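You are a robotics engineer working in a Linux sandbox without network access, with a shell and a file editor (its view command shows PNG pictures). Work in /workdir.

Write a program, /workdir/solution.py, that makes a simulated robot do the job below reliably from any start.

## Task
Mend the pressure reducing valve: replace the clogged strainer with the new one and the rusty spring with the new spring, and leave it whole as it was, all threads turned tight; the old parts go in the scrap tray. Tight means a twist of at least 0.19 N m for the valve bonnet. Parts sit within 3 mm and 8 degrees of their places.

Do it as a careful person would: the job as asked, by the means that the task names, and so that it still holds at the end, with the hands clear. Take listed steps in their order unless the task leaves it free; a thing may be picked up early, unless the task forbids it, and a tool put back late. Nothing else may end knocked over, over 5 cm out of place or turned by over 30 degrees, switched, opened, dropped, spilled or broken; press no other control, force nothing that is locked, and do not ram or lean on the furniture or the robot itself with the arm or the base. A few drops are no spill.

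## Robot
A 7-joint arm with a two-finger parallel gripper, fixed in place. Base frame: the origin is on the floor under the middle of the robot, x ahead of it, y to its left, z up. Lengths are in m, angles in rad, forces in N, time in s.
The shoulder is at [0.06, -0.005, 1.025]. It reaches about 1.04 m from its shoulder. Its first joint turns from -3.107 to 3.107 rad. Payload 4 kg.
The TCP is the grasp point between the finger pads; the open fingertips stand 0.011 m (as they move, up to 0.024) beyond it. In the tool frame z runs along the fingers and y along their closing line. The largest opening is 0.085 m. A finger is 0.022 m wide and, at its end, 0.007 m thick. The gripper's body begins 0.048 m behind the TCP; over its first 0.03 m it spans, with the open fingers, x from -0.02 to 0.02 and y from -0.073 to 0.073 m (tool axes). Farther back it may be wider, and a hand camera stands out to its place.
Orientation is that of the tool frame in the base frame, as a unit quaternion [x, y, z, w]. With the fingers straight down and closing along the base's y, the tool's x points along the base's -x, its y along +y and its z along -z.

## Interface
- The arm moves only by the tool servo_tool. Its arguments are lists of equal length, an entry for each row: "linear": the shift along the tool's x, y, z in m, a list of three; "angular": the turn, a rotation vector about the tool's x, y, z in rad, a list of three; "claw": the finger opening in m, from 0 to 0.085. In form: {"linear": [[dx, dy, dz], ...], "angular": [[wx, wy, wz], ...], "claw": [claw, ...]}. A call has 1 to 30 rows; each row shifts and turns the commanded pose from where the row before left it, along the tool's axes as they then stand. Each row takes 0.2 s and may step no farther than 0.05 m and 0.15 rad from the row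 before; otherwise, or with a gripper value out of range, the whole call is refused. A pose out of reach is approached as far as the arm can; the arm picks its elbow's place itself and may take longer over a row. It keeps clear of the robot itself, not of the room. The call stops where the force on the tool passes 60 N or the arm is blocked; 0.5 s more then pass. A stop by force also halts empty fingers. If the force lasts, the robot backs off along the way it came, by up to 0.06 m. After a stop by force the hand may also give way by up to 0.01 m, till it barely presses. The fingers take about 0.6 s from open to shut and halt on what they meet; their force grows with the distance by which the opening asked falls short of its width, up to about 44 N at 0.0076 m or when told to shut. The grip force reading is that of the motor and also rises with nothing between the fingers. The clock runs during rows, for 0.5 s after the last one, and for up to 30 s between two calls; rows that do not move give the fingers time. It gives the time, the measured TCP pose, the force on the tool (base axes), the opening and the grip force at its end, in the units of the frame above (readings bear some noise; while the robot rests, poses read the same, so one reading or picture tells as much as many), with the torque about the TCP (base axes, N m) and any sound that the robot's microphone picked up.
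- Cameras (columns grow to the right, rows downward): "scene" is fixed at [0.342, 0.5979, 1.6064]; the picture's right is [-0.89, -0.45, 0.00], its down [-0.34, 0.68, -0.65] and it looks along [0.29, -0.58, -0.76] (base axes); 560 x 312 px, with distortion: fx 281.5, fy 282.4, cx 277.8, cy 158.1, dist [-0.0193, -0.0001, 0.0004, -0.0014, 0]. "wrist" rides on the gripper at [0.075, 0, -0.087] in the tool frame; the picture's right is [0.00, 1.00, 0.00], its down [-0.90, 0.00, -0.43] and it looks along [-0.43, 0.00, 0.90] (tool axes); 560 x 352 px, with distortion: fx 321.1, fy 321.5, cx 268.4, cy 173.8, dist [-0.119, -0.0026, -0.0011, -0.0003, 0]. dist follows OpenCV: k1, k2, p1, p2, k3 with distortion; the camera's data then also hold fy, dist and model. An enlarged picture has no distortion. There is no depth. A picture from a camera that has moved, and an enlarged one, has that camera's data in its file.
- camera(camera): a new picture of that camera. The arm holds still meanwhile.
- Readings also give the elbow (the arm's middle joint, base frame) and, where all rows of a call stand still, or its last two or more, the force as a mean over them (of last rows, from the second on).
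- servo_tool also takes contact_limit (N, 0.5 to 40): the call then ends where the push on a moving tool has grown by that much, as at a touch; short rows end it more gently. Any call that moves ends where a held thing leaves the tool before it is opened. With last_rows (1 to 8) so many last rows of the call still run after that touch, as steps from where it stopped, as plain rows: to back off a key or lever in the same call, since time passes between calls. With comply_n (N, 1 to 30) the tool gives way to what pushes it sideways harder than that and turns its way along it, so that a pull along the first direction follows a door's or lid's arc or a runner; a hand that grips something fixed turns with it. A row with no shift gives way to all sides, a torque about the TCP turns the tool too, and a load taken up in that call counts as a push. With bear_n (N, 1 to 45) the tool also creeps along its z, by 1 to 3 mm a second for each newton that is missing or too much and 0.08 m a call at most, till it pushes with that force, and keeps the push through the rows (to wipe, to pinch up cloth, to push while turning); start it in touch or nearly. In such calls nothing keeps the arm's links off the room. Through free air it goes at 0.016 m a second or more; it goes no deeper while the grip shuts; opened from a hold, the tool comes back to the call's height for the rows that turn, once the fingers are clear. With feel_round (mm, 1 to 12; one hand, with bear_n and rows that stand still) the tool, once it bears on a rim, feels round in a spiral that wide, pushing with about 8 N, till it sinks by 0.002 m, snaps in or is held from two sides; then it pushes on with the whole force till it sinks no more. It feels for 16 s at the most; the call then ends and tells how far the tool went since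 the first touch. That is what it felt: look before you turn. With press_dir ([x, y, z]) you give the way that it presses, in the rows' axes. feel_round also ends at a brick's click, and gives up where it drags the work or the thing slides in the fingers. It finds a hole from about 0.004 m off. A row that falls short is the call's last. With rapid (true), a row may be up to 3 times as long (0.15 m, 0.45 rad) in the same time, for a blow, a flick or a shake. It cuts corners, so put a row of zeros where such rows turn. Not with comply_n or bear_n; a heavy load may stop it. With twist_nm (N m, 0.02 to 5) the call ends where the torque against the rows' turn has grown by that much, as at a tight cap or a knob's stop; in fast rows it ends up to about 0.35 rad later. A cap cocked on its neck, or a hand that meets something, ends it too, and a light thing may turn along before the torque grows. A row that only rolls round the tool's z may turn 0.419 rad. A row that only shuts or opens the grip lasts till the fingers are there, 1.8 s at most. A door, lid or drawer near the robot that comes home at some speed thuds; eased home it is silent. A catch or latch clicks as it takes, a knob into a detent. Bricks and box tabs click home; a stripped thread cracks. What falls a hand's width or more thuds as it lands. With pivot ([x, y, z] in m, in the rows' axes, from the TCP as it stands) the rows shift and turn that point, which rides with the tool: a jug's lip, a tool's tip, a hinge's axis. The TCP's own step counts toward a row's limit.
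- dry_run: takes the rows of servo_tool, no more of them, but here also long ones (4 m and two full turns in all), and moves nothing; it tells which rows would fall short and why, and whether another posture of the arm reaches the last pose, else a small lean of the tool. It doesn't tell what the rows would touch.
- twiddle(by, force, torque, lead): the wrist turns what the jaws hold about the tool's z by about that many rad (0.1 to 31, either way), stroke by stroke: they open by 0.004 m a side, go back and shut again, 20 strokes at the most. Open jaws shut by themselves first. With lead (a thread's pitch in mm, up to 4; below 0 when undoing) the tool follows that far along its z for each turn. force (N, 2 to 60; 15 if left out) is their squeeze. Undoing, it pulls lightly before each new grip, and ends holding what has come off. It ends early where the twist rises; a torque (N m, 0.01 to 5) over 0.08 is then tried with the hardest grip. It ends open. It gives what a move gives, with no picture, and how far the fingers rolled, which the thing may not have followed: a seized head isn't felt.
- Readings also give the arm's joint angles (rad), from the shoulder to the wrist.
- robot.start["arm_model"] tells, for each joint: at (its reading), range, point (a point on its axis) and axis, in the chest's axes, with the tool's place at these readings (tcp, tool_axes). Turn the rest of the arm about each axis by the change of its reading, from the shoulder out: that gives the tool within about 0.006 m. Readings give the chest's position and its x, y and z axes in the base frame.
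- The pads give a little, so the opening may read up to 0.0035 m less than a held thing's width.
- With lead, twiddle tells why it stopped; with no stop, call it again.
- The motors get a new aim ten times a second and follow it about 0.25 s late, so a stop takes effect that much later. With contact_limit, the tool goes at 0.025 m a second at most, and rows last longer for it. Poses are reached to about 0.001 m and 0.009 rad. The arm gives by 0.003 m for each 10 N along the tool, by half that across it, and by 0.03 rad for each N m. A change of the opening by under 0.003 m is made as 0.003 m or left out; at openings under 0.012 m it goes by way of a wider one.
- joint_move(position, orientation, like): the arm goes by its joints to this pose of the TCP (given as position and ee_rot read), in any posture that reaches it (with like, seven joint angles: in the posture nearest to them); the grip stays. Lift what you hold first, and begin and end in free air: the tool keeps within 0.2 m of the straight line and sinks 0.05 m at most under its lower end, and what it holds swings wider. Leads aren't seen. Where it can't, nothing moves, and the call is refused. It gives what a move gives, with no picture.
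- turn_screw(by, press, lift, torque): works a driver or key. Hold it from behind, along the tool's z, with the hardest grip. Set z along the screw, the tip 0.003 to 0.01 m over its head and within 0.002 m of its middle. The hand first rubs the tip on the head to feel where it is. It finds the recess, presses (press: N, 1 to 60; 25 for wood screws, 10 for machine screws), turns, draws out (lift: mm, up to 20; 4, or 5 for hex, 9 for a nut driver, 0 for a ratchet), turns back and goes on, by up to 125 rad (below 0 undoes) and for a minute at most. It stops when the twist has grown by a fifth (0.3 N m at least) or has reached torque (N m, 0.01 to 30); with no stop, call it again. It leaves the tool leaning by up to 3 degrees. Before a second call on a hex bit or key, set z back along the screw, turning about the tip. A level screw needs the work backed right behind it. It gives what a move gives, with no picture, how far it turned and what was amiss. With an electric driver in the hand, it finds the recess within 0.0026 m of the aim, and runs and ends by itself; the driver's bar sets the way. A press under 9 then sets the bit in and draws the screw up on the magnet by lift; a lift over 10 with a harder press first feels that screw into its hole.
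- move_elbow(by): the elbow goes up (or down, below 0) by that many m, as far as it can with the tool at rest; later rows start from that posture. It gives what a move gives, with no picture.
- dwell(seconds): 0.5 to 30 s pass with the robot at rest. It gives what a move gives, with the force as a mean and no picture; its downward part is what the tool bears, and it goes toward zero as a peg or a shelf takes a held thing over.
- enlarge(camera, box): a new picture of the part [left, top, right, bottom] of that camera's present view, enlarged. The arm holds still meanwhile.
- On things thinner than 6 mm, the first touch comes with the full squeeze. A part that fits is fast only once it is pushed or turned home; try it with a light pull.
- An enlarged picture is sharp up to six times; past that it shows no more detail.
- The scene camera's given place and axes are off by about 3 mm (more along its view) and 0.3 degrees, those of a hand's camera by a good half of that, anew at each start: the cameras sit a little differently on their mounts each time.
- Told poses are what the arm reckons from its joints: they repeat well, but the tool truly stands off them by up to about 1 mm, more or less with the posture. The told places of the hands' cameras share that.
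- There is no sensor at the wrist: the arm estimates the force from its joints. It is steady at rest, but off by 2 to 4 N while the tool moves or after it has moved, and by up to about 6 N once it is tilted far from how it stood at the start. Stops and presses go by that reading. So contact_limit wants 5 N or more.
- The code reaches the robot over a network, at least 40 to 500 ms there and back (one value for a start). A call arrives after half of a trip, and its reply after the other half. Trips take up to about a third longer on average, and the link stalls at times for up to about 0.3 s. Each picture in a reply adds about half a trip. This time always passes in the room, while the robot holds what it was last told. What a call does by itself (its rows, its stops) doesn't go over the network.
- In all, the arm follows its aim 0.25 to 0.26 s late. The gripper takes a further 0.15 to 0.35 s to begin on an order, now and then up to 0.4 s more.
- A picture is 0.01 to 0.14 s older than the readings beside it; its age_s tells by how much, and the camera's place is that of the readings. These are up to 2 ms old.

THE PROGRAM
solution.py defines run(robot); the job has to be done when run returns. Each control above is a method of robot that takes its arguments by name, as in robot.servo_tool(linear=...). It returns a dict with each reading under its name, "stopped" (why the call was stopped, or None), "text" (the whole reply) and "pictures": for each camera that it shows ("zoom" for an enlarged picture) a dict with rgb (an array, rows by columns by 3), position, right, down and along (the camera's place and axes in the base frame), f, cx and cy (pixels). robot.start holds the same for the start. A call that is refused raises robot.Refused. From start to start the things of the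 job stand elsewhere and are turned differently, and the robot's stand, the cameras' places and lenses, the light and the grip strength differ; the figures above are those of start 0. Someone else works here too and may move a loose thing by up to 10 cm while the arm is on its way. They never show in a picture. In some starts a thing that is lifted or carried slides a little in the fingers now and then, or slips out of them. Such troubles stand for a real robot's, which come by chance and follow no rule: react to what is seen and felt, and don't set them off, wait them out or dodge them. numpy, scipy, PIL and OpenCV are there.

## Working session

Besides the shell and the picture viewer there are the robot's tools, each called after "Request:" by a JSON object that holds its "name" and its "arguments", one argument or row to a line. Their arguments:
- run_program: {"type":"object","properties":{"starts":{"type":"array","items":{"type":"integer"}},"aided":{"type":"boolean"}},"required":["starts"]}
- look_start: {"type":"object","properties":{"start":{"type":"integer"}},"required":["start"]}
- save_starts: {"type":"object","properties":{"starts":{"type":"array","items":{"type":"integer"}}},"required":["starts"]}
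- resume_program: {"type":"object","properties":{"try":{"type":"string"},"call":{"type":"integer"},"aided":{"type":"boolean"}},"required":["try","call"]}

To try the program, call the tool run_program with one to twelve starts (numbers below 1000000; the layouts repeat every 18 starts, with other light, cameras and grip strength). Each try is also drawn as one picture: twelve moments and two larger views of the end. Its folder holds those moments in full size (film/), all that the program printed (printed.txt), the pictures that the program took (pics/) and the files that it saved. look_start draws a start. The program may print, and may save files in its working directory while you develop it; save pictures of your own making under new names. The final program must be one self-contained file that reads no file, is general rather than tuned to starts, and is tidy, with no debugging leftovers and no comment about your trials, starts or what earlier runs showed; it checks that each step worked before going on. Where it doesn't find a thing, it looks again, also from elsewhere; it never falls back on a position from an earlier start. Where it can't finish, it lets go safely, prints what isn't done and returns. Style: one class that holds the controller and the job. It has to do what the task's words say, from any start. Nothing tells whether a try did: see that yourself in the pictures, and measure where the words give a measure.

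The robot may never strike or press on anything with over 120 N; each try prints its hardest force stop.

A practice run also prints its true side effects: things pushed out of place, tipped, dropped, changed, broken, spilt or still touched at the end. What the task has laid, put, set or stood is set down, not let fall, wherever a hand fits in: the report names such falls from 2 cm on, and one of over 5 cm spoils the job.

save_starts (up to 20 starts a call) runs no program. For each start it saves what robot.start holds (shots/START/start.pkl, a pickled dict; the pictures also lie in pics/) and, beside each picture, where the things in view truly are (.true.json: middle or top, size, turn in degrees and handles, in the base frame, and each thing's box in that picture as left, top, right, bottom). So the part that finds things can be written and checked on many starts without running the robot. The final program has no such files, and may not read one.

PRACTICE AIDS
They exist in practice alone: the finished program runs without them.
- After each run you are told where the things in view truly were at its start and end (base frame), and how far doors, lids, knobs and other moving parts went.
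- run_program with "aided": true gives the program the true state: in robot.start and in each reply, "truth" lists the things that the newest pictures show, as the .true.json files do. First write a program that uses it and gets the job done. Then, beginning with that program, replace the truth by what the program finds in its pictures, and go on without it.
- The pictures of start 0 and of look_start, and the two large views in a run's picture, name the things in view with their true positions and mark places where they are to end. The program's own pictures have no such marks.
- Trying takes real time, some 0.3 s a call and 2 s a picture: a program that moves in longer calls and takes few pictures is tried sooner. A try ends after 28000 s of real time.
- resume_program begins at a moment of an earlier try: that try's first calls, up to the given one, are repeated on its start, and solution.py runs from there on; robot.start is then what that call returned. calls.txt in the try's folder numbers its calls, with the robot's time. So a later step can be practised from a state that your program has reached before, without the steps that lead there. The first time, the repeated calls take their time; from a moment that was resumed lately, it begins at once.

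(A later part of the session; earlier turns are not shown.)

```bash
cd /workdir; sed -n 520,1100p dev/main.py
```

```text
    way = stops[:1]
    for stop in stops[1:]:
        if np.abs(np.hstack(stop) - np.hstack(way[-1])).max() > 0.1 * MM:
            way += between(way[-1], stop, step, turn_step)
    return way


def shell(boxes, spacing):
    """Points over the faces of some boxes."""
    clouds = [block(*box, spacing) for box in boxes]
    return np.vstack([c[np.any((c == c.min(0)) | (c == c.max(0)), 1)] for c in clouds])


@cache
def hand_shell(*gaps):
    """Points over the hand in the tool frame, with the fingers at some openings."""
    return np.vstack([shell(HAND_BLOCKS, 8), *(shell(finger_blocks(gap), 3) for gap in gaps)])


def cells_of(points):
    cells = np.round((points[..., :2] - MAP_CORNER) / CELL).astype(int)
    return tuple(np.moveaxis(np.clip(cells, 0, np.array(MAP_SHAPE) - 1), -1, 0))


def headroom(relief, stance, points):
    """The least height above the relief of some points that ride with the hand."""
    world = stance.position + points @ tool_axes(stance).T
    return np.min(world[:, 2] - relief[cells_of(world)])


def around(place, radius):
    return np.linalg.norm(MAP_XY - place[:2], axis=2) < radius


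def grown(mask, by):
    return cv2.dilate(mask.astype(np.uint8), disc(by / CELL)) > 0


def distance_within(mask):
    return cv2.distanceTransform(mask.astype(np.uint8), cv2.DIST_L2, 5) * CELL


def slab_axes(slab):
    return Rotation.from_rotvec(UP * slab.angle).as_matrix()


def inset(slab, xy):
    """How far inside a rectangle some places lie."""
    return np.min(np.array(slab.size) / 2 - np.abs((xy - slab.centre) @ slab_axes(slab)[:2, :2]), -1)


def fit_slab(evidence, size):
    """The rectangle of that size that the evidence fills best, or None."""
    def contrast(centres, angle, band):
        total = 0
        for sign in (-1, 1):
            x, y = np.array(size) / 2 / MM + sign * band
            rim = block((-x, x), (-y, y), (0, 0), 10)
            rim = rim[np.any((rim == rim.max(0))[:, :2] | (rim == rim.min(0))[:, :2], 1)]
            xy = centres[:, None] + (rim @ slab_axes(Slab(None, angle, size)).T)[:, :2]
            total = total - sign * lookup(evidence, (xy - MAP_CORNER)[..., ::-1] / CELL).mean(1)
        return total.max(), angle, centres[total.argmax()]

    width = round(min(size) / CELL)
    centres = MAP_XY[::5, ::5][cv2.blur(evidence, (width, width))[::5, ::5] > 0.4]
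    if not len(centres):
        return None
    _, angle, centre = max((contrast(centres, a * DEG, 12) for a in range(0, 180, 10)), key=first)
    for span, turn, band in ((12 * MM, 2 * DEG, 5), (3 * MM, 0.5 * DEG, 2)):
        centres = centre + grid(span, span / 4)[:, :2]
        _, angle, centre = max((contrast(centres, angle + k * turn, band) for k in range(-4, 5)), key=first)
    return Slab(centre, angle, size) if contrast(centre[None], angle, 10)[0] > 0.35 else None


def first(entry):
    return entry[0]


def is_symmetric(part):
    return part.rests[-1] <= np.pi / 2


def flipped(part, pose):
    return Pose(along(pose, part.height), -pose.axis)


def guesses_at(part, xy, ground, tilts):
    """Poses of a part on the ground, for some tilts and all headings."""
    poses = []
    for tilt in tilts:
        count = max(1, round(np.sin(tilt) * max(24, part.height / (2.5 * MM))))
        level = is_symmetric(part) and np.isclose(tilt, np.pi / 2)
        poses += [resting(part, xy, ground, tilt, TURN * k / count) for k in range(count // (1 + level))]
    return poses


def grasp_at(part, pose, heading_, lean, depth):
    """The stance whose fingertips reach some depth past the part's holding point."""
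    stance = Stance(None, heading_, lean)
    axes = tool_axes(stance)
    hold = max(part.hold, min(19 * MM, 0.6 * part.height) * abs(pose.axis @ axes[:, 0]))
    return stance._replace(position=along(pose, hold) + axes[:, 2] * (depth - tip_length(part.width)))


def squared(axis):
    """The axis that a part takes when the fingers close on it; both are in the tool frame."""
    return unit(axis * (1, 0, 1))


def pitch_of(axis):
    """The lean at which the hand holds upright a part that has some axis in the tool frame."""
    return np.arctan2(axis[0], -axis[2])


def next_rest(part, pitch, any_way_up):
    """How best to set down a part that is held at some pitch: a cost, the tilt at which it comes to rest,
    and the hand's lean. The part may rock a little way into its rest."""
    choices = []
    for rest, sign in product(part.rests, (1, -1)):
        exact = wrap(pitch - sign * rest)
        lean = np.clip(exact, -20 * DEG, 67 * DEG)
        rocking = abs(exact - lean)
        cost = abs(lean) + 3 * rocking + 30 * max(0, rocking - ROCKING) + (0 if any_way_up else 3 * rest)
        choices.append((cost, rest, lean))
    return min(choices)


class ValveMender:
    """Drives the arm through the repair. A step that goes wrong raises RuntimeError; the job then
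    takes stock of where everything is and goes on from there."""

    def __init__(self, robot):
        self.robot = robot
        self.troubles = (RuntimeError, ValueError, robot.Refused)
        self.read(robot.start)
        self.claw = OPEN

        # The hand's camera: its picture at the start, its place on the hand, and the error of that place.
        self.lens = robot.start["pictures"]["wrist"]
        self.mounts = []
        self.sync(self.lens)
        self.lens_offset = np.zeros(3)

        # The bench: its colour, each tint's map, the last survey's views, and the fixed things on it.
        self.tone = None
        self.maps = {name: np.zeros(MAP_SHAPE, np.float32) for name in MAP_LEVELS}
        self.overview = []
        self.board = self.tray = self.stand = self.valve = None

        # The parts: in the valve from the bottom up, or loose with their poses (None while not known).
        self.stack = [OLD_STRAINER, CARTRIDGE, OLD_SPRING, PLATE, BONNET]
        self.loose = {NEW_STRAINER: None, NEW_SPRING: None}
        self.last_place = {}
        self.fallen = set()
        self.abandoned = []

        # The part in the fingers, its pose in the tool frame, and that pose as the camera shows it;
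        # and by how much parts put into the valve come to sit off their aim.
        self.held = self.in_hand = self.shown_in_hand = None
        self.drift = np.zeros(3)

        # How the job stands: the turns by which the bonnet is undone, and the stances where steps failed.
        self.calibrated = self.shaken = self.tight = False
        self.unscrewed = 0.0
        self.mishaps = []

    # Moving

    def read(self, reply):
        self.reply = reply
        self.position = np.array(reply["position"], float)
        self.axes = Rotation.from_quat(reply["ee_rot"]).as_matrix()
        self.fresh = True

    def sync(self, picture):
        """Takes the hand's pose from a picture's camera data, which are steadier than the readings."""
        camera = np.column_stack([picture[key] for key in ("right", "down", "along", "position")])
        if self.fresh:
            self.mounts.append(self.axes.T @ (camera - np.outer(self.position, (0, 0, 0, 1))))
        self.fresh = False
        self.mount = np.mean(self.mounts, 0)
        self.axes = Rotation.from_matrix(camera[:, :3] @ self.mount[:, :3].T).as_matrix()
        self.position = camera[:, 3] - self.axes @ self.mount[:, 3]

    def stance(self):
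        side = self.axes[:, 1]
        return Stance(self.position, np.arctan2(side[0], -side[1]), np.arctan2(self.axes[2, 0], -self.axes[2, 2]))

    def rows(self, stances):
        position, axes = self.position, self.axes
        linear, angular = [], []
        for stance in stances:
            linear.append(((stance.position - position) @ axes).tolist())
            angular.append(Rotation.from_matrix(axes.T @ tool_axes(stance)).as_rotvec().tolist())
            position, axes = stance.position, tool_axes(stance)
        return {"linear": linear, "angular": angular, "claw": [float(self.claw)] * len(stances)}

    def servo(self, **rows):
        """One call of the arm; tells whether it ran to its end, and raises if the held part is gone."""
        self.read(self.robot.servo_tool(**rows))
        part = self.held
        if part and self.reply["finger_gap"] < part.width * 0.6:
            self.held = None
            self.fallen.add(part)
            self.lose(part, self.position, "slipped out of the fingers")
        return not self.reply["stopped"]

    def follow(self, stances, **guard):
        """Goes through stances that lie close together; tells whether nothing stopped the hand."""
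        return all(self.servo(**self.rows(stances[k:k + 30]), **guard) for k in range(0, len(stances), 30))

    def move(self, target, step=0.04, **guard):
        return self.follow(between(self.stance(), target, step, 0.13), **guard)

    def roll(self, angle, lead=0.0, step=0.4, **guard):
        """Turns clockwise about the tool's axis, following a thread; gives the angle it turned."""
        before, count = turn_of(self.stance()), int(abs(angle) / step) + 1
        self.servo(linear=[[0, 0, lead * angle / count / TURN]] * count,
                   angular=[[0, 0, angle / count]] * count, claw=[self.claw] * count, **guard)
        return before - turn_of(self.stance())

    def grip(self, opening):
        self.claw = float(min(opening, OPEN))
        self.servo(linear=[[0, 0, 0]], angular=[[0, 0, 0]], claw=[self.claw])

    def arrived(self, target):
        turn = Rotation.from_matrix(self.axes.T @ tool_axes(target)).magnitude()
        return np.linalg.norm(self.position - target.position) < 6 * MM and turn < 3 * DEG

    def riders(self):
        """Points on the hand and on what it holds, in the tool frame."""
        if self.held:
            return np.vstack([hand_shell(self.held.width), skin(self.held, self.in_hand, 4 * MM)])
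        return hand_shell(round(self.claw, 3), round(self.reply["finger_gap"], 2))

    def route(self, target):
        """Stances that lead to a target, or to as near above it as is safe, low over what is in the way."""
        start = self.stance()
        stops = [start, target]
        if abs(wrap(target.heading - start.heading)) > 5 * DEG:
            stops[1:1] = [stance._replace(lean=20 * DEG) for stance in stops if stance.lean > 35 * DEG]
        way = through(stops, 0.025, 0.11)
        relief, riders = cv2.dilate(np.maximum(self.relief(), BENCH), disc(12 * MM / CELL)), self.riders()
        heights = np.array([stance.position[2] for stance in way])
        safe = heights + [14 * MM - headroom(relief, stance, riders) for stance in way]
        apart = np.abs(np.subtract.outer(range(len(way)), range(len(way))))
        ramps = np.max(safe - 0.02 * np.maximum(apart - 1, 0), 1)
        way = [raised(stance, by) for stance, by in zip(way, np.maximum(ramps - heights, 0))]
        return [start, *way, raised(target, max(0, safe[-1] - heights[-1]))]

    def travel(self, target):
        """Goes along the route to a target, at half the pace while it carries something."""
        for _ in range(2):
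            if self.contorted():
                self.swing(HOME)
            way = through(self.route(target), 0.02 if self.held else 0.04, 0.13)
            if self.follow(way[1:]) and not self.contorted():
                if not self.arrived(way[-1]) and np.linalg.norm(self.position - way[-1].position) < 0.012:
                    self.move(way[-1])
                if self.arrived(way[-1]):
                    return
            self.swing(HOME)
        raise RuntimeError("the arm cannot get to where it should")

    def can_travel(self, target):
        way = self.route(target)
        way = way[1::len(way) // 28 + 1] + [target]
        return "every row is in reach" in self.robot.dry_run(**self.rows(way))["text"]

    def contorted(self):
        return abs(wrap(self.reply["joint angles"][0] - bearing_of(self.position))) > 1.3

    def swing(self, target):
        """Goes by the joints to a stance high over the bench, into the arm's plain posture."""
        if self.position[2] < HOME.position[2] - 0.1:
            start, outward = self.stance(), heading(bearing_of(self.position))
            above = at_height(start, HOME.position[2] - 0.1)
            nearer = above.position - outward * max(0, (above.position - SHOULDER) @ outward - 0.62)
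            self.follow(through([start, raised(start, 0.06), above._replace(position=nearer)], 0.04, 0.13)[1:])
        try:
            self.read(self.robot.joint_move(
                position=target.position.tolist(),
                orientation=Rotation.from_matrix(tool_axes(target)).as_quat().tolist(),
                like=[float(bearing_of(target.position)), 0.3, 0, 1.3, 0, 1.4, float(turn_of(target))]))
        except self.robot.Refused:
            self.move(target)

    # Seeing

    def look(self, point=None, span=0.05, seeking=None):
        """A view from the hand: all of it, or enlarged to a span round a point.

        What is known to stand in the way, other than the part sought, is masked.
        """
        rows, columns = self.lens["rgb"].shape[:2]
        size, eye = np.array([columns, rows]), self.position + self.axes @ self.mount[:, 3]
        box, distance = [0, 0, columns, rows], eye[2] - BENCH
        if point is not None:
            x, y, distance = (point - eye) @ self.axes @ self.mount[:, :3]
            half = np.minimum(self.lens["f"] * span / distance / rows, 0.5) * size
            centre = np.array([x, y]) / distance * self.lens["f"] + (self.lens["cx"], self.lens["cy"])
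            centre = np.clip(centre, half, size - half)
            box = [int(edge) for edge in (*(centre - half), *(centre + half))]
        picture = self.robot.enlarge(camera="wrist", box=box)["pictures"]["zoom"]
        self.sync(picture)
        if self.tone is None:
            self.tone = bench_tone(picture["rgb"])
        view = make_view(picture, self.tone, distance)
        view.eye += self.lens_offset @ view.axes
        if seeking is None or seeking is not self.held:
            for box in finger_blocks(self.reply["finger_gap"]):
                blot_out(view, self.position + block(*box) @ self.axes.T)
            if self.held:
                blot_out(view, skin(self.held, self.held_pose(), 5 * MM))
            for part, pose in self.loose.items():
                if pose and part is not seeking:
                    blot_out(view, skin(part, pose, 5 * MM))
            if seeking:
                view.valve = self.valve
        return view

    def held_pose(self):
        return Pose(self.position + self.axes @ self.in_hand.foot, self.axes @ self.in_hand.axis)

    def seat_of(self, part):
        rise = self.unscrewed * THREAD_PITCH if part is BONNET else 0.0
        return Pose(np.array([*self.valve, part.seat + rise]), UP)

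    def hide_valve(self, view):
        for points in self.valve_shapes(1e3)[1:]:
            blot_out(view, points)

    def chart(self, views):
        """Enters views into the map, each place from the view that sees it most steeply."""
        steepest = np.full(MAP_SHAPE, 0.6)
        for view in views:
            self.hide_valve(view)
            uv = {z: project(view, np.dstack([MAP_XY, np.full(MAP_SHAPE, z)])) for z in (BENCH, STAND, BOARD, TRAY_RIM)}
            height = view.eye[2] - BENCH
            steepness = height / np.hypot(height, np.linalg.norm(MAP_XY - view.eye[:2], axis=2))
            seen = (steepness > steepest) & (lookup(view.clear, uv[BENCH]) * lookup(view.clear, uv[TRAY_RIM]) > 0.99)
            steepest[seen] = steepness[seen]
            for name, levels in MAP_LEVELS.items():
                self.maps[name][seen] = np.min([lookup(view.tints[name], uv[z]) for z in levels], 0)[seen]
        self.board = fit_slab(self.maps["yellow"], BOARD_SIZE) or self.board
        self.tray = fit_slab(self.maps["red"], TRAY_SIZE) or self.tray

    def survey(self, ahead=0.0, aside=0.0, outward=0.0):
        """Maps the whole bench from above, and finds the board, the tray and the valve's stand.

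        The lookouts may be shifted, and the camera turned outward.
        """
        self.overview = []
        x = 0.5 if self.stand is None else self.stand.centre[0] - 0.09
        for y in np.linspace(-0.45, 0.39, 4)[::1 if self.position[1] < 0 else -1]:
            self.swing(Stance(np.array([x + ahead, y + aside, 1.14]), 0.0, CAMERA_LEAN + outward))
            if self.claw < OPEN:
                self.grip(OPEN)
            self.overview.append(self.look())
        self.swing(HOME)
        self.chart(self.overview)
        stand = fit_slab(self.maps["grey"], STAND_SIZE)
        if stand:
            facing = stand.angle + np.pi * (np.cos(stand.angle - bearing_of(stand.centre)) > 0)
            self.stand = stand._replace(angle=facing)
            if self.valve is None or np.linalg.norm(self.valve - stand.centre) > 8 * MM:
                self.valve = stand.centre

    def valve_shapes(self, spacing):
        """Points on the stand's plate, on its fittings and on each part in the valve."""
        if self.valve is None:
            return []
        origin = np.array([*self.valve, BENCH])
        return ([origin + block(*box, spacing) @ slab_axes(self.stand).T for box in STAND_BLOCKS]
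                + [skin(part, self.seat_of(part), min(spacing, 5) * MM) for part in (BODY, *self.stack)])

    def terrain(self):
        """The height of the level surface at each place (0 off the bench), and where bulky things stand."""
        ground = np.full(MAP_SHAPE, BENCH, np.float32)
        known = self.maps["bench"] > 0.5
        for slab, top in ((self.board, BOARD), (self.tray, TRAY_FLOOR), (self.stand, STAND)):
            if slab:
                ground[inset(slab, MAP_XY) > 0] = top
        known = cv2.morphologyEx(known.astype(np.uint8), cv2.MORPH_OPEN, disc(2)) | (ground > BENCH + MM)
        if not known.any():
            return ground, np.zeros(MAP_SHAPE, bool)
        extent = cv2.fillConvexPoly(np.zeros_like(known), cv2.convexHull(cv2.findNonZero(known)), 1)
        void = np.cumsum(extent, 0) == 0
        ground[void] = 0
        square = np.ones((round(0.09 / CELL),) * 2, np.uint8)
        return ground, cv2.morphologyEx((~void & (known == 0)).astype(np.uint8), cv2.MORPH_OPEN, square) > 0

    def cloth(self):
        return grown(cv2.blur(self.maps["red"], (15, 15)) > 0.6, 0.04)

    def relief(self, without=None):
        """The height of whatever stands at each place. Bulky things are taken to rise steeply
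        from their near edge, but for cloth."""
        relief, bulky = self.terrain()
        count = np.cumsum(bulky, 0)
        depth = (count - np.maximum.accumulate(np.where(bulky, 0, count), 0)) * CELL
        tallest = np.where(self.cloth(), 0.04, 0.28)
        relief[bulky] = BENCH + np.minimum(0.01 + 1.4 * depth, tallest)[bulky]
        if self.tray:
            relief[np.abs(inset(self.tray, MAP_XY) - 2 * MM) < 3 * MM] = TRAY_RIM
        shapes = self.valve_shapes(3) + [skin(part, pose, 2 * MM) for part, pose in self.loose.items()
                                         if pose and part is not without]
        for points in shapes:
            np.maximum.at(relief, cells_of(points), points[:, 2])
        for part, place in self.last_place.items():
            if part in self.loose and not self.loose[part] and part not in (self.held, without):
                patch = around(place, part.radius + 0.02)
                relief[patch] = max(relief[patch].max(), BENCH) + part.height
        return cv2.dilate(relief, np.ones((3, 3), np.uint8))

    def watch(self, part, pose, span=15 * MM):
        """Looks for a part close to an expected pose; gives its merit and pose, and the view."""
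        view = self.look(middle(part, pose), max(part.radius, part.height / 3) + 0.03, part)
        turns = (0, -10 * DEG, 10 * DEG) if np.sin(tilt_of(pose)) > 0.2 else (0,)
        axes = [Rotation.from_rotvec(UP * turn).apply(pose.axis) for turn in turns]
        guesses = [Pose(middle(part, pose) - axis * part.height / 2, axis) for axis in axes]
        starts = search([view], part, guesses, grid(span, 2 * MM), 1.2 * MM)[:2]
        return (*best_fit([view], part, starts, ON_THE_LEVEL), view)

    def hover(self, part, pose):
        """Goes over a part so that the hand's camera has it in view, leaning out if it is far."""
        point = np.array([*middle(part, pose)[:2], top_of(part, pose) + 0.045])
        stances = [Stance(point, bearing_of(point), lean * DEG) for lean in (0, 15, 30, 45)]
        self.travel(next(filter(within_reach, stances), stances[-1]))

    def see_seated(self, part, span=8 * MM):
        """Where a part sits in the valve, from where the hand is (None if it does not show), and the view."""
        merit_, pose, view = self.watch(part, self.seat_of(part), span)
        return pose if merit_ > FAINT else None, view

    def calibrate(self):
        """Sees the bonnet from all round; that gives the valve's axis and the camera's true place."""
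        point = np.array([*self.valve, BONNET.seat + BONNET.height + 0.045])
        bearing = bearing_of(point)
        rows, values = [], []
        for back, turn in ((0.07, 0.0), (0.0, 2.0), (0.0, 0.0), (0.0, -2.0)):
            self.travel(Stance(point - heading(bearing) * back, bearing + turn, 0.0))
            pose, view = self.see_seated(BONNET, 15 * MM)
            if pose is None:
                raise RuntimeError("the bonnet does not show on the valve")
            ray = along(pose, 0.9 * BONNET.height) - view.eye
            rows.append(np.hstack([np.eye(2), (np.outer(ray[:2] / ray[2], UP) - np.eye(2, 3)) @ view.axes.T]))
            values.append(pose.foot[:2])
        rows, values = np.vstack([*rows, 0.1 * np.eye(5)[2:]]), np.hstack([*values, np.zeros(3)])
        solution = np.linalg.lstsq(rows, values, rcond=None)[0]
        if np.abs(rows @ solution - values).max() > MM:
            raise RuntimeError("the views of the bonnet disagree")
        self.valve, self.lens_offset = solution[:2], solution[2:]
        self.calibrated, self.shaken = True, False

    def candidates(self, part):
        """Places where the survey shows something like the part, the likeliest first."""
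        ground, bulky = self.terrain()
        bulky &= ~self.cloth()
        expected = self.last_place.get(part, self.board.centre if self.board else self.valve)
        odds = 1 / (1 + np.sum((MAP_XY - expected[:2]) ** 2, 2) / 0.45 ** 2)
        odds[(inset(self.stand, MAP_XY) > -0.01) | grown(bulky, 0.025)] *= 0.5
        odds[distance_within(self.relief(part) > ground + 0.02) > 4 * MM] *= 0.4
        odds[(distance_within(bulky) > 0.035) | (ground == 0) | around(self.valve, 0.03)] = 0
        for other, pose in self.loose.items():
            if pose:
                odds[around(middle(other, pose), other.radius + 8 * MM)] = 0
        share = sum(self.maps[tint] * (tint != "yellow" or ground < BOARD - MM) for tint in part.tints)
        blob, halo = (cv2.GaussianBlur(share * (ground > 0), (0, 0), k * part.radius / CELL) for k in (0.5, 2))
        evidence = (blob - 0.7 * halo) * odds
        for view in self.overview:
            self.hide_valve(view)
        found = []
        while evidence.max() > 0.04 and len(found) < 30:
            cell = np.unravel_index(evidence.argmax(), MAP_SHAPE)
            xy = MAP_XY[cell]
            evidence[around(xy, 0.02 + part.height / 4)] = 0
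            views = sorted(self.overview, key=lambda view: np.linalg.norm(view.eye[:2] - xy))[:2]
            guesses = guesses_at(part, xy, ground[cell], part.rests)
            step = max(3 * MM, part.height / 18)
            shifts = likely_shifts(views, part, np.array([*xy, ground[cell] + part.radius]),
                                   grid(0.012 + part.height / 4, step), 100)
            score, pose = search(views, part, guesses, shifts, step * 2 / 3)[0]
            found.append((score * odds[cells_of(middle(part, pose))], middle(part, pose)))
        places = []
        for _, place in sorted(found, key=first, reverse=True):
            if all(np.linalg.norm(place - other) > 0.025 for other in places):
                places.append(place)
        return places

    def vantages(self, point):
        """Two stances from which the camera sees a point closely, from different sides."""
        options = []
        for turn, lean in product((0, 90, -90, 45, -45), (25, 0, 35, -15, 50)):
            stance = Stance(None, bearing_of(point) + turn * DEG, lean * DEG)
            eye = point - tool_axes(stance) @ self.mount[:, 2] * 0.22
            stance = stance._replace(position=eye - tool_axes(stance) @ self.mount[:, 3])
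            if within_reach(stance):
                options.append((eye, stance))
        if not options:
            return []
        _, other = max(options, key=lambda option: min(np.linalg.norm(option[0] - options[0][0]), 0.09))
        return [options[0][1], other]

    def inspect(self, part, place):
        """Works out from two close views how a part lies near a place; gives its merit and pose.

        It is tried in its seat or at rest on level ground, and only then askew.
        """
        levels = self.levels_near(place, 0.025)
        highest = max(levels[-1], self.relief(part)[around(place, 0.03)].max())
        at_valve = np.linalg.norm(place[:2] - self.valve) < 0.01
        point = np.array([*place[:2], (highest if at_valve else (levels[0] + highest) / 2) + part.radius])
        views = []
        for stance in self.vantages(point):
            self.travel(stance)
            views.append(self.look(point, 0.05 + part.height / 3, part))
        if not views or np.linalg.norm(views[0].eye - views[1].eye) < 0.03:
            return 0.0, None

        def seated(which):
            starts = search(views, which, [self.seat_of(which)], grid(3 * MM, MM), MM)
            return best_fit(views, which, starts, ON_THE_LEVEL)

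        def loose(level, tilts, rises, slack):
            shifts = likely_shifts(views, part, np.array([*place[:2], level + part.radius]),
                                   grid(0.015 + part.height / 5, max(2.5 * MM, part.radius / 8), rises), 1200)
            starts = search(views, part, guesses_at(part, place, level, tilts), shifts, 1.6 * MM)
            return best_fit(views, part, starts[:5], slack)

        def weigh(fit, doubt):
            """A fit counts less if it sinks into something, and not at all if what it would hide shows."""
            score, pose = fit
            on_valve = np.linalg.norm(middle(part, pose)[:2] - self.valve) < 0.025
            if on_valve and part in (BONNET, CARTRIDGE) and seated(self.topmost())[0] > score:
                return 0.0, pose
            floor = min(part.seat, BODY.seat + BODY.height) if on_valve else levels[0]
            return score - doubt - 20 * max(0, floor - part.pin - skin(part, pose, 3 * MM)[:, 2].min()), pose

        fits = [seated(part)] if at_valve else [loose(level, part.rests, [0], ON_THE_LEVEL) for level in levels]
        best = max((weigh(fit, 0.08 * at_valve) for fit in fits), key=first)
        if best[0] < PLAIN:
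            askew = loose(levels[0], np.arange(0, 91 if is_symmetric(part) else 181, 15) * DEG,
                          np.arange(0, highest - levels[0] + 8 * MM, 5 * MM), (9, 9, 3, 8, 8, 20))
            best = max(best, weigh(askew, 0.06), key=first)
        return best[0], self.settled(part, best[1], 3 * MM, 7 * DEG)

    def settled(self, part, pose, leeway, rocking):
        """The pose itself, or the resting pose on the ground that is near enough in height and tilt."""
        if is_symmetric(part) and pose.axis[2] < 0:
            pose = flipped(part, pose)
        centre = middle(part, pose)
        tilt = part.rests[np.argmin(np.abs(np.array(part.rests) - tilt_of(pose)))]
        for level in self.levels_near(centre, 6 * MM):
            rest = resting(part, centre, level, tilt, np.arctan2(pose.axis[1], pose.axis[0]))
            if abs(middle(part, rest)[2] - centre[2]) < leeway and abs(tilt - tilt_of(pose)) < rocking:
                return rest
        return pose

    def levels_near(self, place, radius):
        """The heights of the level surfaces round a place, the lowest first."""
        return np.unique(np.maximum(self.terrain()[0][around(place, radius)], BENCH)).tolist()

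    def lose(self, part, place, why):
        """Notes that a part's place is no longer known, and breaks off the step."""
        if part in self.stack:
            self.stack.remove(part)
        self.loose[part], self.last_place[part] = None, place
        raise RuntimeError(f"the {part.name} {why}")

    def find(self, part):
        """Finds a part whose place is not known, looking from other places if need be."""
        tried = []
        for lookout in (None, *OTHER_LOOKOUTS):
            if lookout:
                self.survey(*lookout)
            places = self.candidates(part)
            last = self.last_place.get(part)
            if last is not None:
                near_valve = np.linalg.norm(last[:2] - self.valve) < 0.04
                places.insert(0 if near_valve else 3, self.seat_of(part).foot)
```

```bash
cd /workdir; sed -n 1100,1660p dev/main.py
```

```text
                places.insert(0 if near_valve else 3, self.seat_of(part).foot)
                places.insert(2 if near_valve else 1, last)
            best = (FAINT, None)
            for place in [p for p in places if all(np.linalg.norm((p - q)[:2]) > 0.02 for q in tried)][:5]:
                tried.append(place)
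                best = max(best, self.inspect(part, place), key=first)
                if best[0] > PLAIN:
                    break
            if best[1]:
                return self.enter(part, best[1])
        raise RuntimeError(f"the {part.name} is nowhere to be seen")

    def enter(self, part, pose):
        """Notes a part that has been found, as seated in the valve or as loose."""
        off = pose.foot - self.seat_of(part).foot
        if np.linalg.norm(off[:2]) < 4 * MM and abs(off[2]) < 2.5 * MM and tilt_of(pose) < 6 * DEG:
            del self.loose[part]
            self.stack.append(part)
        else:
            self.loose[part] = pose

    def confirm(self, part):
        """Looks at a loose part from where the hand is; gives how far it is from where it was."""
        before = self.loose[part]
        merit_, pose, _ = self.watch(part, before)
        if merit_ < FAINT:
            self.lose(part, middle(part, before), "is not where it was")
        self.loose[part] = pose
        return np.linalg.norm(middle(part, pose) - middle(part, before))

    def see_in_hand(self, pose, span):
        """How the held part shows near a pose in the tool frame: as that pose has it, slid along the
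        fingers, and shifted and turned between them; for each the merit and the pose."""
        part = self.held
        view = self.look(middle(part, self.held_pose()), part.radius + part.height / 4 + 0.02, part)
        view.eye, view.axes = (view.eye - self.position) @ self.axes, view.axes @ self.axes
        shifts = grid(span, 2 * MM)[:, (0, 2, 1)]
        axes = [Rotation.from_rotvec((0, turn * DEG, 0)).apply(pose.axis) for turn in range(-42, 43, 7)]
        guesses = [Pose(along(pose, part.hold) - axis * part.hold, axis) for axis in axes]
        slid = search([view], part, [pose], shifts[shifts[:, 0] == 0], 1.2 * MM)
        turned = search([view], part, guesses, shifts, 1.2 * MM)[:3]
        return [(verdict([view], part, pose), pose),
                best_fit([view], part, slid, (0.3, 0.5, 5, 0.1, 0.1, 0.1)),
                best_fit([view], part, turned, (5, 0.5, 5, 0.1, 10, 0.1))]

    def check_hold(self):
        """Follows the held part if it plainly has slid or turned in the fingers."""
        part = self.held
        options = self.see_in_hand(self.shown_in_hand, 12 * MM)
        merit_, seen = options[np.argmax([score - doubt for (score, _), doubt in zip(options, (0, 0.04, 0.14))])]
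        if merit_ > FAINT:
            shift = (middle(part, seen) - middle(part, self.shown_in_hand)) * (1, 0, 1)
            axis = squared(seen.axis)
            self.in_hand = Pose(middle(part, self.in_hand) + shift - axis * part.height / 2, axis)
            self.shown_in_hand = seen

    # Handling

    def approaches(self, part):
        """Ways to come at a loose part: its pose (either end up, if they are alike), heading and lean."""
        pose = self.loose[part]
        for pose in [pose] + [flipped(part, pose)] * int(is_symmetric(part) and tilt_of(pose) > 70 * DEG):
            headings = np.arctan2(pose.axis[1], pose.axis[0]) + np.array([0, np.pi])
            if np.sin(tilt_of(pose)) < 0.1:
                headings = bearing_of(pose.foot) + np.arange(-6, 7) * np.pi / 8
            for heading_ in headings:
                tilt = np.arctan2(pose.axis @ heading(heading_), pose.axis[2])
                for lean in (np.clip(-tilt, -0.5, 0.5), *np.array([-32, -25, -12, 0, 15, 30, 45]) * DEG):
                    yield pose, heading_, lean

    def plan_grasp(self, part):
        """The best way to take a loose part, clear of its neighbours and toward having it upright: the
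        part's pose, the hand's heading and lean, the fingers' depth and their opening; or None."""
        relief = self.relief(part)
        roomy = cv2.dilate(relief, disc(12 * MM / CELL))
        options = []
        for pose, heading_, lean in self.approaches(part):
            pitch = pitch_of(pose.axis @ tool_axes(Stance(None, heading_, lean)))
            cost, rest, last_lean = next_rest(part, pitch, part in SCRAP)
            cost += abs(lean) * (1 + 0.5 * np.sign(lean) * np.cos(heading_ - bearing_of(pose.foot)))
            cost += part not in SCRAP and abs(pitch) > 5 * DEG
            cost += sum(np.linalg.norm((mishap.position - middle(part, pose))[:2]) < 0.04
                        and np.cos(heading_ - mishap.heading) > 0.7 for mishap in self.mishaps)
            spare = along(resting(part, pose.foot, 0.0, rest, 0.0), part.hold)[2] - 11 * MM * abs(np.sin(last_lean))
            deepest = np.clip((spare - 2 * MM) / np.cos(last_lean), 4.5 * MM, 6 * MM + 8 * MM * abs(np.sin(pitch)))
            depths = np.arange(deepest, -MM if tilt_of(pose) > 170 * DEG else 2.5 * MM, -1.5 * MM)
            for play, depth in product((18 * MM, 11 * MM, 6 * MM), depths):
                stance = grasp_at(part, pose, heading_, lean, depth)
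                hand = hand_shell(part.width, part.width + play)
                if not within_reach(stance):
                    break
                if headroom(relief, stance, hand) > 1.5 * MM:
                    cost += 0.1 * abs(turn_of(stance)) + 0.6 * (headroom(roomy, stance, hand) < 0)
                    cost += 40 * (deepest - depth) - 80 * play
                    options.append((cost, pose, heading_, lean, depth, part.width + play))
                    break
        for _, *plan in sorted(options, key=first)[:12]:
            if abs(plan[2]) < 5 * DEG or self.can_travel(grasp_at(part, *plan[:4])):
                return plan
        return None

    def way_out(self, part):
        """The level shift that brings a loose part into the most open place close by, and within easy reach."""
        relief, pose = self.relief(part), self.loose[part]
        body = skin(part, pose, 3 * MM)
        rise = np.where(relief > 0, np.clip(relief - body[:, 2].min(), 0, 0.03), 0.05)
        crowding = cv2.GaussianBlur(rise, (0, 0), (part.radius + 0.012) / CELL)

        def cost(shift):
            place = middle(part, pose) + shift
            overlaps = [np.mean(relief[cells_of(body + shift * t)] > body[:, 2] + 2 * MM)
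                        for t in np.linspace(0, 1, 13)]
            stretch = max(0, np.linalg.norm((place - SHOULDER)[:2]) - 0.68) + 0.1 * np.linalg.norm(shift)
            return crowding[cells_of(place)] + 0.3 * (max(overlaps) - overlaps[0]) + 0.2 * stretch

        return min((heading(k * np.pi / 8) * length for k in range(16) for length in (0.025, 0.045, 0.12)), key=cost)

    def plan_pinch(self, part, shift):
        """A stance and a width for pinching whatever can be reached of a part, with room to shift it."""
        relief, centre = self.relief(part), middle(part, self.loose[part])
        body = skin(part, self.loose[part], 1.5 * MM) - centre
        options = []
        asides = np.arange(-2, 3) * max(7 * MM, part.height / 5.5)
        for k, lean, aside in product(range(16), np.array([0, 22, 42]) * DEG, asides):
            stance = Stance(centre, k * np.pi / 8, lean)
            x, y, z = (body @ tool_axes(stance) - (aside, 0, 0)).T
            for depth in np.array([26, 20, 16, 12, 9, 6]) * MM:
                tip = z[np.abs(x) < 11 * MM].min(initial=0.1) + depth
                touched, held = (y[(np.abs(x) < 11 * MM - rim) & (z < tip - rim)] for rim in (0, 2.5 * MM))
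                if len(held) < 20 or not 8 * MM < np.ptp(touched) < min(np.ptp(held) + 0.8 * MM, OPEN - 0.01):
                    continue
                width = round(np.ptp(touched) / 2, 3) * 2
                place = (aside, (touched.min() + touched.max()) / 2, tip - tip_length(width))
                pinch = stance._replace(position=centre + tool_axes(stance) @ place)
                way = [pinch._replace(position=pinch.position + shift * t) for t in (0, 0.3, 0.6, 1)]
                room = min(headroom(relief, stop, hand_shell(width, width + 10 * MM)) for stop in way)
                if within_reach(way[0]) and within_reach(way[-1]):
                    score = 10 * min(room, MM) + min(depth, 0.012) - 0.02 * abs(aside) / part.height - 0.01 * lean
                    options.append((score, pinch, width))
        if not options:
            raise RuntimeError(f"the {part.name} lies where the fingers cannot get at it")
        return max(options, key=first)[1:]

    def draw_out(self, part):
        """Draws a part out of a tight place; gives where it is then to be sought."""
        shift = self.way_out(part)
        stance, width = self.plan_pinch(part, shift)
        self.claw = width + 10 * MM
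        self.travel(raised(stance, 0.04))
        self.move(stance, 6 * MM, contact_limit=7)
        self.grip(0)
        if self.arrived(stance) and self.reply["finger_gap"] < width + 7 * MM:
            self.move(stance._replace(position=self.position + shift + UP * 2 * MM), 4 * MM, contact_limit=8)
        self.grip(width + 10 * MM)
        self.move(raised(self.stance(), 0.05), 0.01, contact_limit=10)
        return middle(part, self.loose[part]) + shift

    def seize(self, part, pose, stance):
        """From just above, goes down round a part and closes the fingers on it."""
        if not self.move(stance, 8 * MM, contact_limit=7) and self.position[2] > stance.position[2] + 2 * MM:
            self.move(raised(self.stance(), 0.03))
            raise RuntimeError(f"the fingers met something on their way to the {part.name}")
        if not self.arrived(stance):
            raise RuntimeError(f"the hand fell short of the {part.name}")
        self.close_on(part, pose)

    def close_on(self, part, pose):
        """Grips a part, and looks how it sits in the fingers."""
        opening = self.claw
        self.grip(0)
        if abs(self.reply["finger_gap"] - part.width) > 4 * MM:
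            self.grip(opening)
            self.move(raised(self.stance(), 0.03))
            self.lose(part, middle(part, pose), "did not come between the fingers")
        if part in self.stack:
            self.stack.remove(part)
        self.held, self.in_hand, self.loose[part] = part, self.in_tool(part, pose), None
        _, self.shown_in_hand = self.see_in_hand(self.in_hand, 0)[1]
        self.in_hand = self.in_tool(part, pose)

    def in_tool(self, part, pose):
        """A pose in the tool frame, once the fingers have centred the part between them."""
        axis = squared(pose.axis @ self.axes)
        return Pose((along(pose, part.hold) - self.position) @ self.axes * (1, 0, 1) - axis * part.hold, axis)

    def pick_up(self, part):
        """Takes a loose part, once two looks in a row have shown it in the same place."""
        for _ in range(4):
            grasp = self.plan_grasp(part)
            if grasp is None:
                self.lose(part, self.draw_out(part), "lay in a tight place")
            self.loose[part], *plan, self.claw = grasp
            stance = grasp_at(part, self.loose[part], *plan)
            self.travel(at_height(stance, top_of(part, self.loose[part]) + 0.055))
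            self.chart([self.look()])
            if self.confirm(part) > 4 * MM:
                continue
            stance = grasp_at(part, self.loose[part], *plan)
            self.move(at_height(stance, top_of(part, self.loose[part]) + 0.032))
            if self.confirm(part) < 2.5 * MM:
                self.seize(part, self.loose[part], grasp_at(part, self.loose[part], *plan))
                self.move(raised(self.stance(), 0.02), 0.01)
                return
        raise RuntimeError(f"the {part.name} does not keep still")

    def stance_for(self, foot, heading_, lean):
        """The stance that brings the held part's foot to a point."""
        stance = Stance(None, heading_, lean)
        return stance._replace(position=foot - tool_axes(stance) @ self.in_hand.foot)

    def free_spots(self, in_tray, wish, size):
        """The map's cells with room for something of a size, the best first."""
        ground, bulky = self.terrain()
        if in_tray:
            free = (inset(self.tray, MAP_XY) > 0) & grown(self.maps["red"] > 0.5, 0.012)
        else:
            free = (self.maps["bench"] > 0.4) & (ground < BENCH + MM)
            free |= (self.maps["yellow"] > 0.4) & (ground > BOARD - MM)
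        free &= (ground > 0) & (self.relief() < ground + MM) & (cv2.erode(ground, disc(1)) == ground)
        room, edge = distance_within(free), distance_within((ground > 0) & (self.cloth() | ~bulky))
        cost = np.linalg.norm(MAP_XY - self.position[:2], axis=2) + 0.25 * (ground > BOARD - MM)
        cost += 5 * np.maximum(0, (0.035 if in_tray else 0.06) - room) + 4 * np.maximum(0, 0.11 - edge)
        if wish is not None:
            cost += 20 * np.minimum(np.linalg.norm(MAP_XY - wish, axis=2), 0.03)
        cost[room < size] = cost[1::2] = cost[:, 1::2] = np.inf
        return list(zip(*np.unravel_index(np.argsort(cost, None)[:np.isfinite(cost).sum()], MAP_SHAPE)))

    def plan_spot(self, in_tray, wish):
        """A stance that sets the held part on a free spot, and that spot; near a wished one, if any.

        A part that stays lying is laid so that the next grip can right it.
        """
        part, ground = self.held, self.terrain()[0]
        _, rest, best_lean = next_rest(part, pitch_of(self.in_hand.axis), in_tray)
        cells = self.free_spots(in_tray, wish, np.hypot(part.radius, np.sin(rest) * part.height / 2) + 6 * MM)
        hand, body = hand_shell(part.width, part.width + 0.014), skin(part, self.in_hand, 3 * MM)
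        roomy = cv2.dilate(self.relief(), disc(8 * MM / CELL))
        leans = best_lean + np.array([0, 15, 30]) * DEG if in_tray else best_lean * np.array([1, 0.8, 0])
        lying = not in_tray and np.sin(rest) > 0.1

        def feasible(stance):
            return within_reach(stance) and headroom(roomy, stance, hand) > 0.5 * MM

        for lean, turns in product(leans, [[0], [-1.5, 1.5]][::-1 if lying else 1]):
            up = tool_axes(Stance(None, 0.0, lean))[2]
            height = max(-np.min(body @ up), MM - np.min(hand @ up))
            if height + np.min(body @ up) > 0.01 or lean > 35 * DEG and turns != [0]:
                continue
            for cell, turn in product(cells, turns):
                stance = Stance(None, bearing_of(MAP_XY[cell]) + turn, lean)
                offset, axis = [middle(part, self.in_hand), self.in_hand.axis] @ tool_axes(stance).T
                stance = stance._replace(position=np.array([*MAP_XY[cell] - offset[:2], ground[cell] + height]))
                regrasp = Stance(stance.position, np.arctan2(axis[1], axis[0]), -32 * DEG)
                regrasp = raised(regrasp if lying else stance._replace(lean=0.0), 0.05)
                if (in_tray or feasible(regrasp)) and feasible(stance):
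                    return stance, MAP_XY[cell]
        raise RuntimeError(f"there is no free spot for the {part.name}")

    def set_down(self, in_tray=False):
        """Sets the held part down gently, as near upright as the hand can turn it."""
        part = self.held
        stance, spot = self.plan_spot(in_tray, None)
        for _ in range(5):
            self.travel(raised(stance._replace(lean=stance.lean * (stance.lean < 35 * DEG)), 0.035))
            self.chart([self.look()])
            self.check_hold()
            wish, (stance, spot) = spot, self.plan_spot(in_tray, spot)
            if np.linalg.norm(spot - wish) < 0.02:
                break
        self.travel(raised(stance, 0.015))
        self.move(raised(stance, 0.012), 0.01)
        self.move(raised(stance, -0.01), 3 * MM, contact_limit=5)
        if np.linalg.norm(self.position - stance.position) > 0.012:
            raise RuntimeError(f"the {part.name} did not come down on its spot")
        pose = self.settled(part, self.held_pose(), 0.014, 1.5 * ROCKING)
        self.let_go()
        self.loose[part] = pose
        self.hover(part, pose)
        self.confirm(part)

    def let_go(self):
        part, self.held = self.held, None
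        self.grip(part.width + 0.014)
        self.move(raised(self.stance(), 0.02), 0.01)

    def lower_and_let_go(self):
        self.move(raised(self.stance(), BENCH - self.held_pose().foot[2] - 0.01), 0.01, contact_limit=5)
        self.let_go()

    # The valve

    def check_stack(self):
        top = self.topmost()
        self.hover(top, self.seat_of(top))
        return self.see_top()

    def topmost(self):
        return self.stack[-1] if self.stack else BODY

    def see_top(self):
        """Gives how far off the valve's axis the topmost part sits; if it does not show there, it counts
        as lost. Parts with little play also tell where the axis is."""
        top = self.topmost()
        pose, _ = self.see_seated(top)
        if top is BODY and pose is None:
            raise RuntimeError("the valve's body does not show")
        if top is not BODY and (pose is None or np.linalg.norm(pose.foot[:2] - self.valve) > 4 * MM):
            self.lose(top, self.seat_of(top).foot, "does not sit in the valve")
        self.valve = self.valve + AXIS_TRUST.get(top, 0) * (pose.foot[:2] - self.valve)
        return pose.foot - self.seat_of(top).foot

    def take_out(self, part):
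        """Lifts the topmost part out of the valve."""
        if part is BONNET:
            self.unscrew()
        else:
            self.claw = part.width + 0.018
            off = self.check_stack()
            pose = Pose(self.seat_of(part).foot + off, UP)
            self.seize(part, pose, grasp_at(part, pose, bearing_of(pose.foot), 0.0, 6 * MM))
        top = self.topmost()
        self.move(raised(self.stance(), top.seat + top.height + 0.02 - self.held_pose().foot[2]), 0.015)

    def bonnet_stance(self, turn):
        return grasp_at(BONNET, self.seat_of(BONNET), bearing_of(self.valve) + turn, 0.0, 6 * MM)

    def reach_for_bonnet(self):
        self.claw = BONNET.width + 0.018
        self.check_stack()
        if not self.move(self.bonnet_stance(0.0), 8 * MM, contact_limit=8):
            self.move(raised(self.stance(), 0.06))
            raise RuntimeError("the fingers met something on their way to the bonnet")

    def regrip_bonnet(self, turn):
        """Opens, winds the wrist to a turn, and grips the bonnet again."""
        self.grip(BONNET.width + 0.018)
        self.roll(turn_of(self.stance()) - turn)
        self.sync(self.robot.camera(camera="wrist")["pictures"]["wrist"])
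        self.move(self.bonnet_stance(turn), 0.01)
        self.grip(0)
        if abs(self.reply["finger_gap"] - BONNET.width) > 4 * MM:
            self.grip(OPEN)
            raise RuntimeError("the fingers did not close on the bonnet")

    def screw(self, angle, **guard):
        """Turns the gripped bonnet clockwise along its thread; gives the angle it turned."""
        turned = self.roll(angle, THREAD_PITCH, **guard)
        self.unscrewed = np.clip(self.unscrewed - turned / TURN, 0, THREAD_TURNS)
        return turned

    def unscrew(self):
        """Turns the bonnet to the end of its thread, stroke by stroke, until a light pull lifts it."""
        self.reach_for_bonnet()
        self.tight = False
        for count in range(12):
            if self.unscrewed < THREAD_TURNS:
                stroke = min((THREAD_TURNS + 0.2 - self.unscrewed) * TURN, 2 * WRIST_TURN)
            else:
                stroke = np.pi if count else 0.0
            self.regrip_bonnet(-stroke / 2)
            if stroke:
                self.screw(-stroke, twist_nm=LIGHT_TWIST if self.unscrewed > THREAD_TURNS - 1 else BREAKAWAY_TWIST)
            if self.unscrewed < THREAD_TURNS and not self.reply["stopped"]:
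                continue
            start = self.stance()
            if self.move(raised(start, 5 * MM), 2 * MM, contact_limit=10):
                self.unscrewed = THREAD_TURNS
                self.close_on(BONNET, Pose(self.seat_of(BONNET).foot + UP * (self.position - start.position), UP))
                return
            self.move(start)
        self.grip(OPEN)
        raise RuntimeError("the bonnet does not come off")

    def probe(self, aim, depth):
        """Lowers the held part from over a point till it bears; gives how deep it went."""
        self.check_hold()
        bearing, lean = bearing_of(self.valve), pitch_of(self.in_hand.axis)
        if abs(lean) > 10 * DEG:
            raise RuntimeError(f"the {self.held.name} has tipped in the fingers")
        self.move(self.stance_for(aim + UP * 4 * MM, bearing, lean), 8 * MM)
        self.move(self.stance_for(aim - UP * (depth + 4 * MM), bearing, lean), 4 * MM, contact_limit=6)
        return aim[2] - self.held_pose().foot[2]

    def put_in(self, part):
        """Lowers the held part onto its seat. If it catches, it is tried round the deepest place so far."""
        top, bearing = self.topmost(), bearing_of(self.valve)
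        entry = top.seat + top.height
        aside = np.array([*self.valve, entry + 0.018]) - heading(bearing) * (part.radius + top.radius)
        self.travel(self.stance_for(aside, bearing, 0.0))
        off = self.see_top() * (part is not BONNET)
        aims = [np.array([*self.valve, entry]) + off * (1 - OFF_AXIS / max(np.linalg.norm(off), OFF_AXIS)) - self.drift]
        depth = entry - self.seat_of(part).foot[2]
        deepest, enough = -np.inf, depth - (2.2 if part is BONNET else 4.5) * MM
        self.move(self.stance_for(aims[0] + UP * 0.012, bearing, 0.0), 0.015)
        while True:
            aim = aims.pop(0)
            sunk = self.probe(aim, depth)
            fingers_down = self.position[2] - tip_length(part.width) < BODY.seat + BODY.height + 2.5 * MM
            if sunk > (4 * MM if fingers_down else enough):
                break
            self.move(raised(self.stance(), sunk + 0.01), 8 * MM)
            if sunk > deepest + 2 * MM:
                aims, deepest = [aim + heading(bearing + k * np.pi / 2) * 1.7 * MM for k in (0, 2, 1, 3)], sunk
            if not aims:
                raise RuntimeError(f"the {part.name} does not go onto its seat")
        del self.loose[part]
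        self.stack.append(part)
        if part is BONNET:
            self.held = None
            self.tighten()
        else:
            self.let_go()
            self.centre(part, aim)

    def centre(self, part, aim):
        """Sees where a part that was let go at some aim has come to sit, and eases it onto the valve's axis."""
        seat, off = self.seat_of(part).foot, self.check_stack()
        self.drift += 0.4 * (seat + off - aim - self.drift) * (1, 1, 0)
        centred = grasp_at(part, Pose(seat - self.drift, UP), bearing_of(seat), 0.0, 6 * MM)
        for _ in range(2):
            if np.linalg.norm(off) < OFF_AXIS:
                return
            if self.move(centred._replace(position=centred.position + off), 8 * MM, contact_limit=7):
                self.grip(0)
                self.follow(through([self.stance(), raised(centred, 3 * MM), centred], MM, 0.1), contact_limit=7)
                self.grip(part.width + 0.014)
            off = self.check_stack()

    def tighten(self):
        """Screws the gripped bonnet down; the last bit, and any bit where it drags, goes by feel."""
        turned, twists = 0.0, [0.0]
        snug, wary = (self.unscrewed - 0.2) * TURN, 0.0
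        while not self.tight and turned < snug + 1.2 * TURN and len(twists) < 200:
            room = turn_of(self.stance()) + WRIST_TURN
            if room < 0.2:
                self.regrip_bonnet(WRIST_TURN)
            elif wary <= turned < snug - 0.1:
                turned += self.screw(min(room, snug - turned), twist_nm=FIRM_TWIST)
                wary = turned + 0.5 * bool(self.reply["stopped"])
            else:
                turned += self.screw(0.1 if twists[-1] < 0.17 else 0.04)
                twists.append(self.reply["moment"][2])
                self.tight = twists[-1] > FIRM_TWIST or len(twists) > 21 and np.median(twists[-21:]) > LEAST_TWIST
        print(f"The bonnet was turned {turned / TURN:.2f} times, up to {max(twists):.2f} N m.")
        self.grip(BONNET.width + 0.018)
        self.check_stack()
        if not self.tight:
            raise RuntimeError("the bonnet does not get tight")

    def retighten(self):
        self.reach_for_bonnet()
        self.regrip_bonnet(WRIST_TURN)
        self.tighten()

    # The job

    def in_tray(self, part):
        if not (self.tray and self.loose.get(part)):
            return False
        centre = middle(part, self.loose[part])
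        return inset(self.tray, centre[:2]) > 0.01 and centre[2] < TRAY_RIM + 5 * MM

    def move_aside(self, part):
        self.fallen.discard(part)
        self.pick_up(part)
        self.set_down(part in SCRAP)

    def remove(self, part):
        self.take_out(part)
        self.set_down(part in SCRAP)

    def install(self, part):
        """Puts a loose part into the valve, or first sets it up so that it can be taken from above."""
        self.pick_up(part)
        if abs(pitch_of(self.in_hand.axis)) > 8 * DEG:
            self.set_down()
        else:
            self.put_in(part)

    def prepare(self):
        for lookout in ((), *OTHER_LOOKOUTS):
            self.survey(*lookout)
            if self.stand and self.tray:
                self.calibrate()
                return
        raise RuntimeError("the valve or the tray is nowhere to be seen")

    def next_step(self):
        """What to do next and with which part; None once the job is done."""
        loose = {part: pose for part, pose in self.loose.items() if part not in self.abandoned}
        if not self.calibrated:
            return self.prepare, None
        if self.shaken:
            return self.recover, None
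        for part, pose in loose.items():
            if pose is None:
                return self.find, part
        for part, pose in loose.items():
            in_the_way = np.linalg.norm(middle(part, pose)[:2] - self.valve) < 0.035 + part.radius
            if in_the_way or part in SCRAP and (part in self.fallen or not self.in_tray(part)):
                return self.move_aside, part
        if self.stack != WHOLE[:len(self.stack)]:
            return self.remove, self.stack[-1]
        if len(self.stack) < len(WHOLE):
            return self.install, WHOLE[len(self.stack)]
        if not self.tight:
            return self.retighten, None
        return None

    def recover(self):
        """After a mishap: empties the hand, and takes stock of the bench and the valve."""
        if self.held:
            self.set_down()
        self.survey()
        self.shaken = False

    def run(self):
        """Takes step after step. A scrap part that keeps failing is left; any other ends the job."""
        self.swing(HOME)
        failures = Counter()
        for action, part in islice(iter(self.next_step, None), MOST_STEPS):
            try:
                if part:
                    action(part)
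                else:
                    action()
            except self.troubles as trouble:
                print(f"{self.reply['time']:.0f} s: {trouble}")
                self.shaken = True
                self.mishaps.append(self.stance())
                searching = action == self.find
                failures[part, searching] += 1
                if failures[part, searching] >= (MOST_SEARCHES if searching else MOST_FAILURES):
                    if part not in SCRAP or part in self.stack:
                        break
                    self.abandoned.append(part)
        self.finish()

    def finish(self):
        """Sets down anything still held, draws the hand back and tells how the job stands."""
        for way in (self.set_down, self.lower_and_let_go):
            try:
                if self.held:
                    way()
            except self.troubles as trouble:
                print(trouble)
        self.swing(HOME)
        undone = [f"the {part.name} is not in the valve" for part in WHOLE if part not in self.stack]
        undone += [f"the {part.name} is not in the scrap tray" for part in SCRAP if not self.in_tray(part)]
        undone += ["the bonnet is not tightened"] * (not self.tight)
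        print("Not done: " + "; ".join(undone) if undone else "The valve is mended.")


def run(robot):
    ValveMender(robot).run()
```

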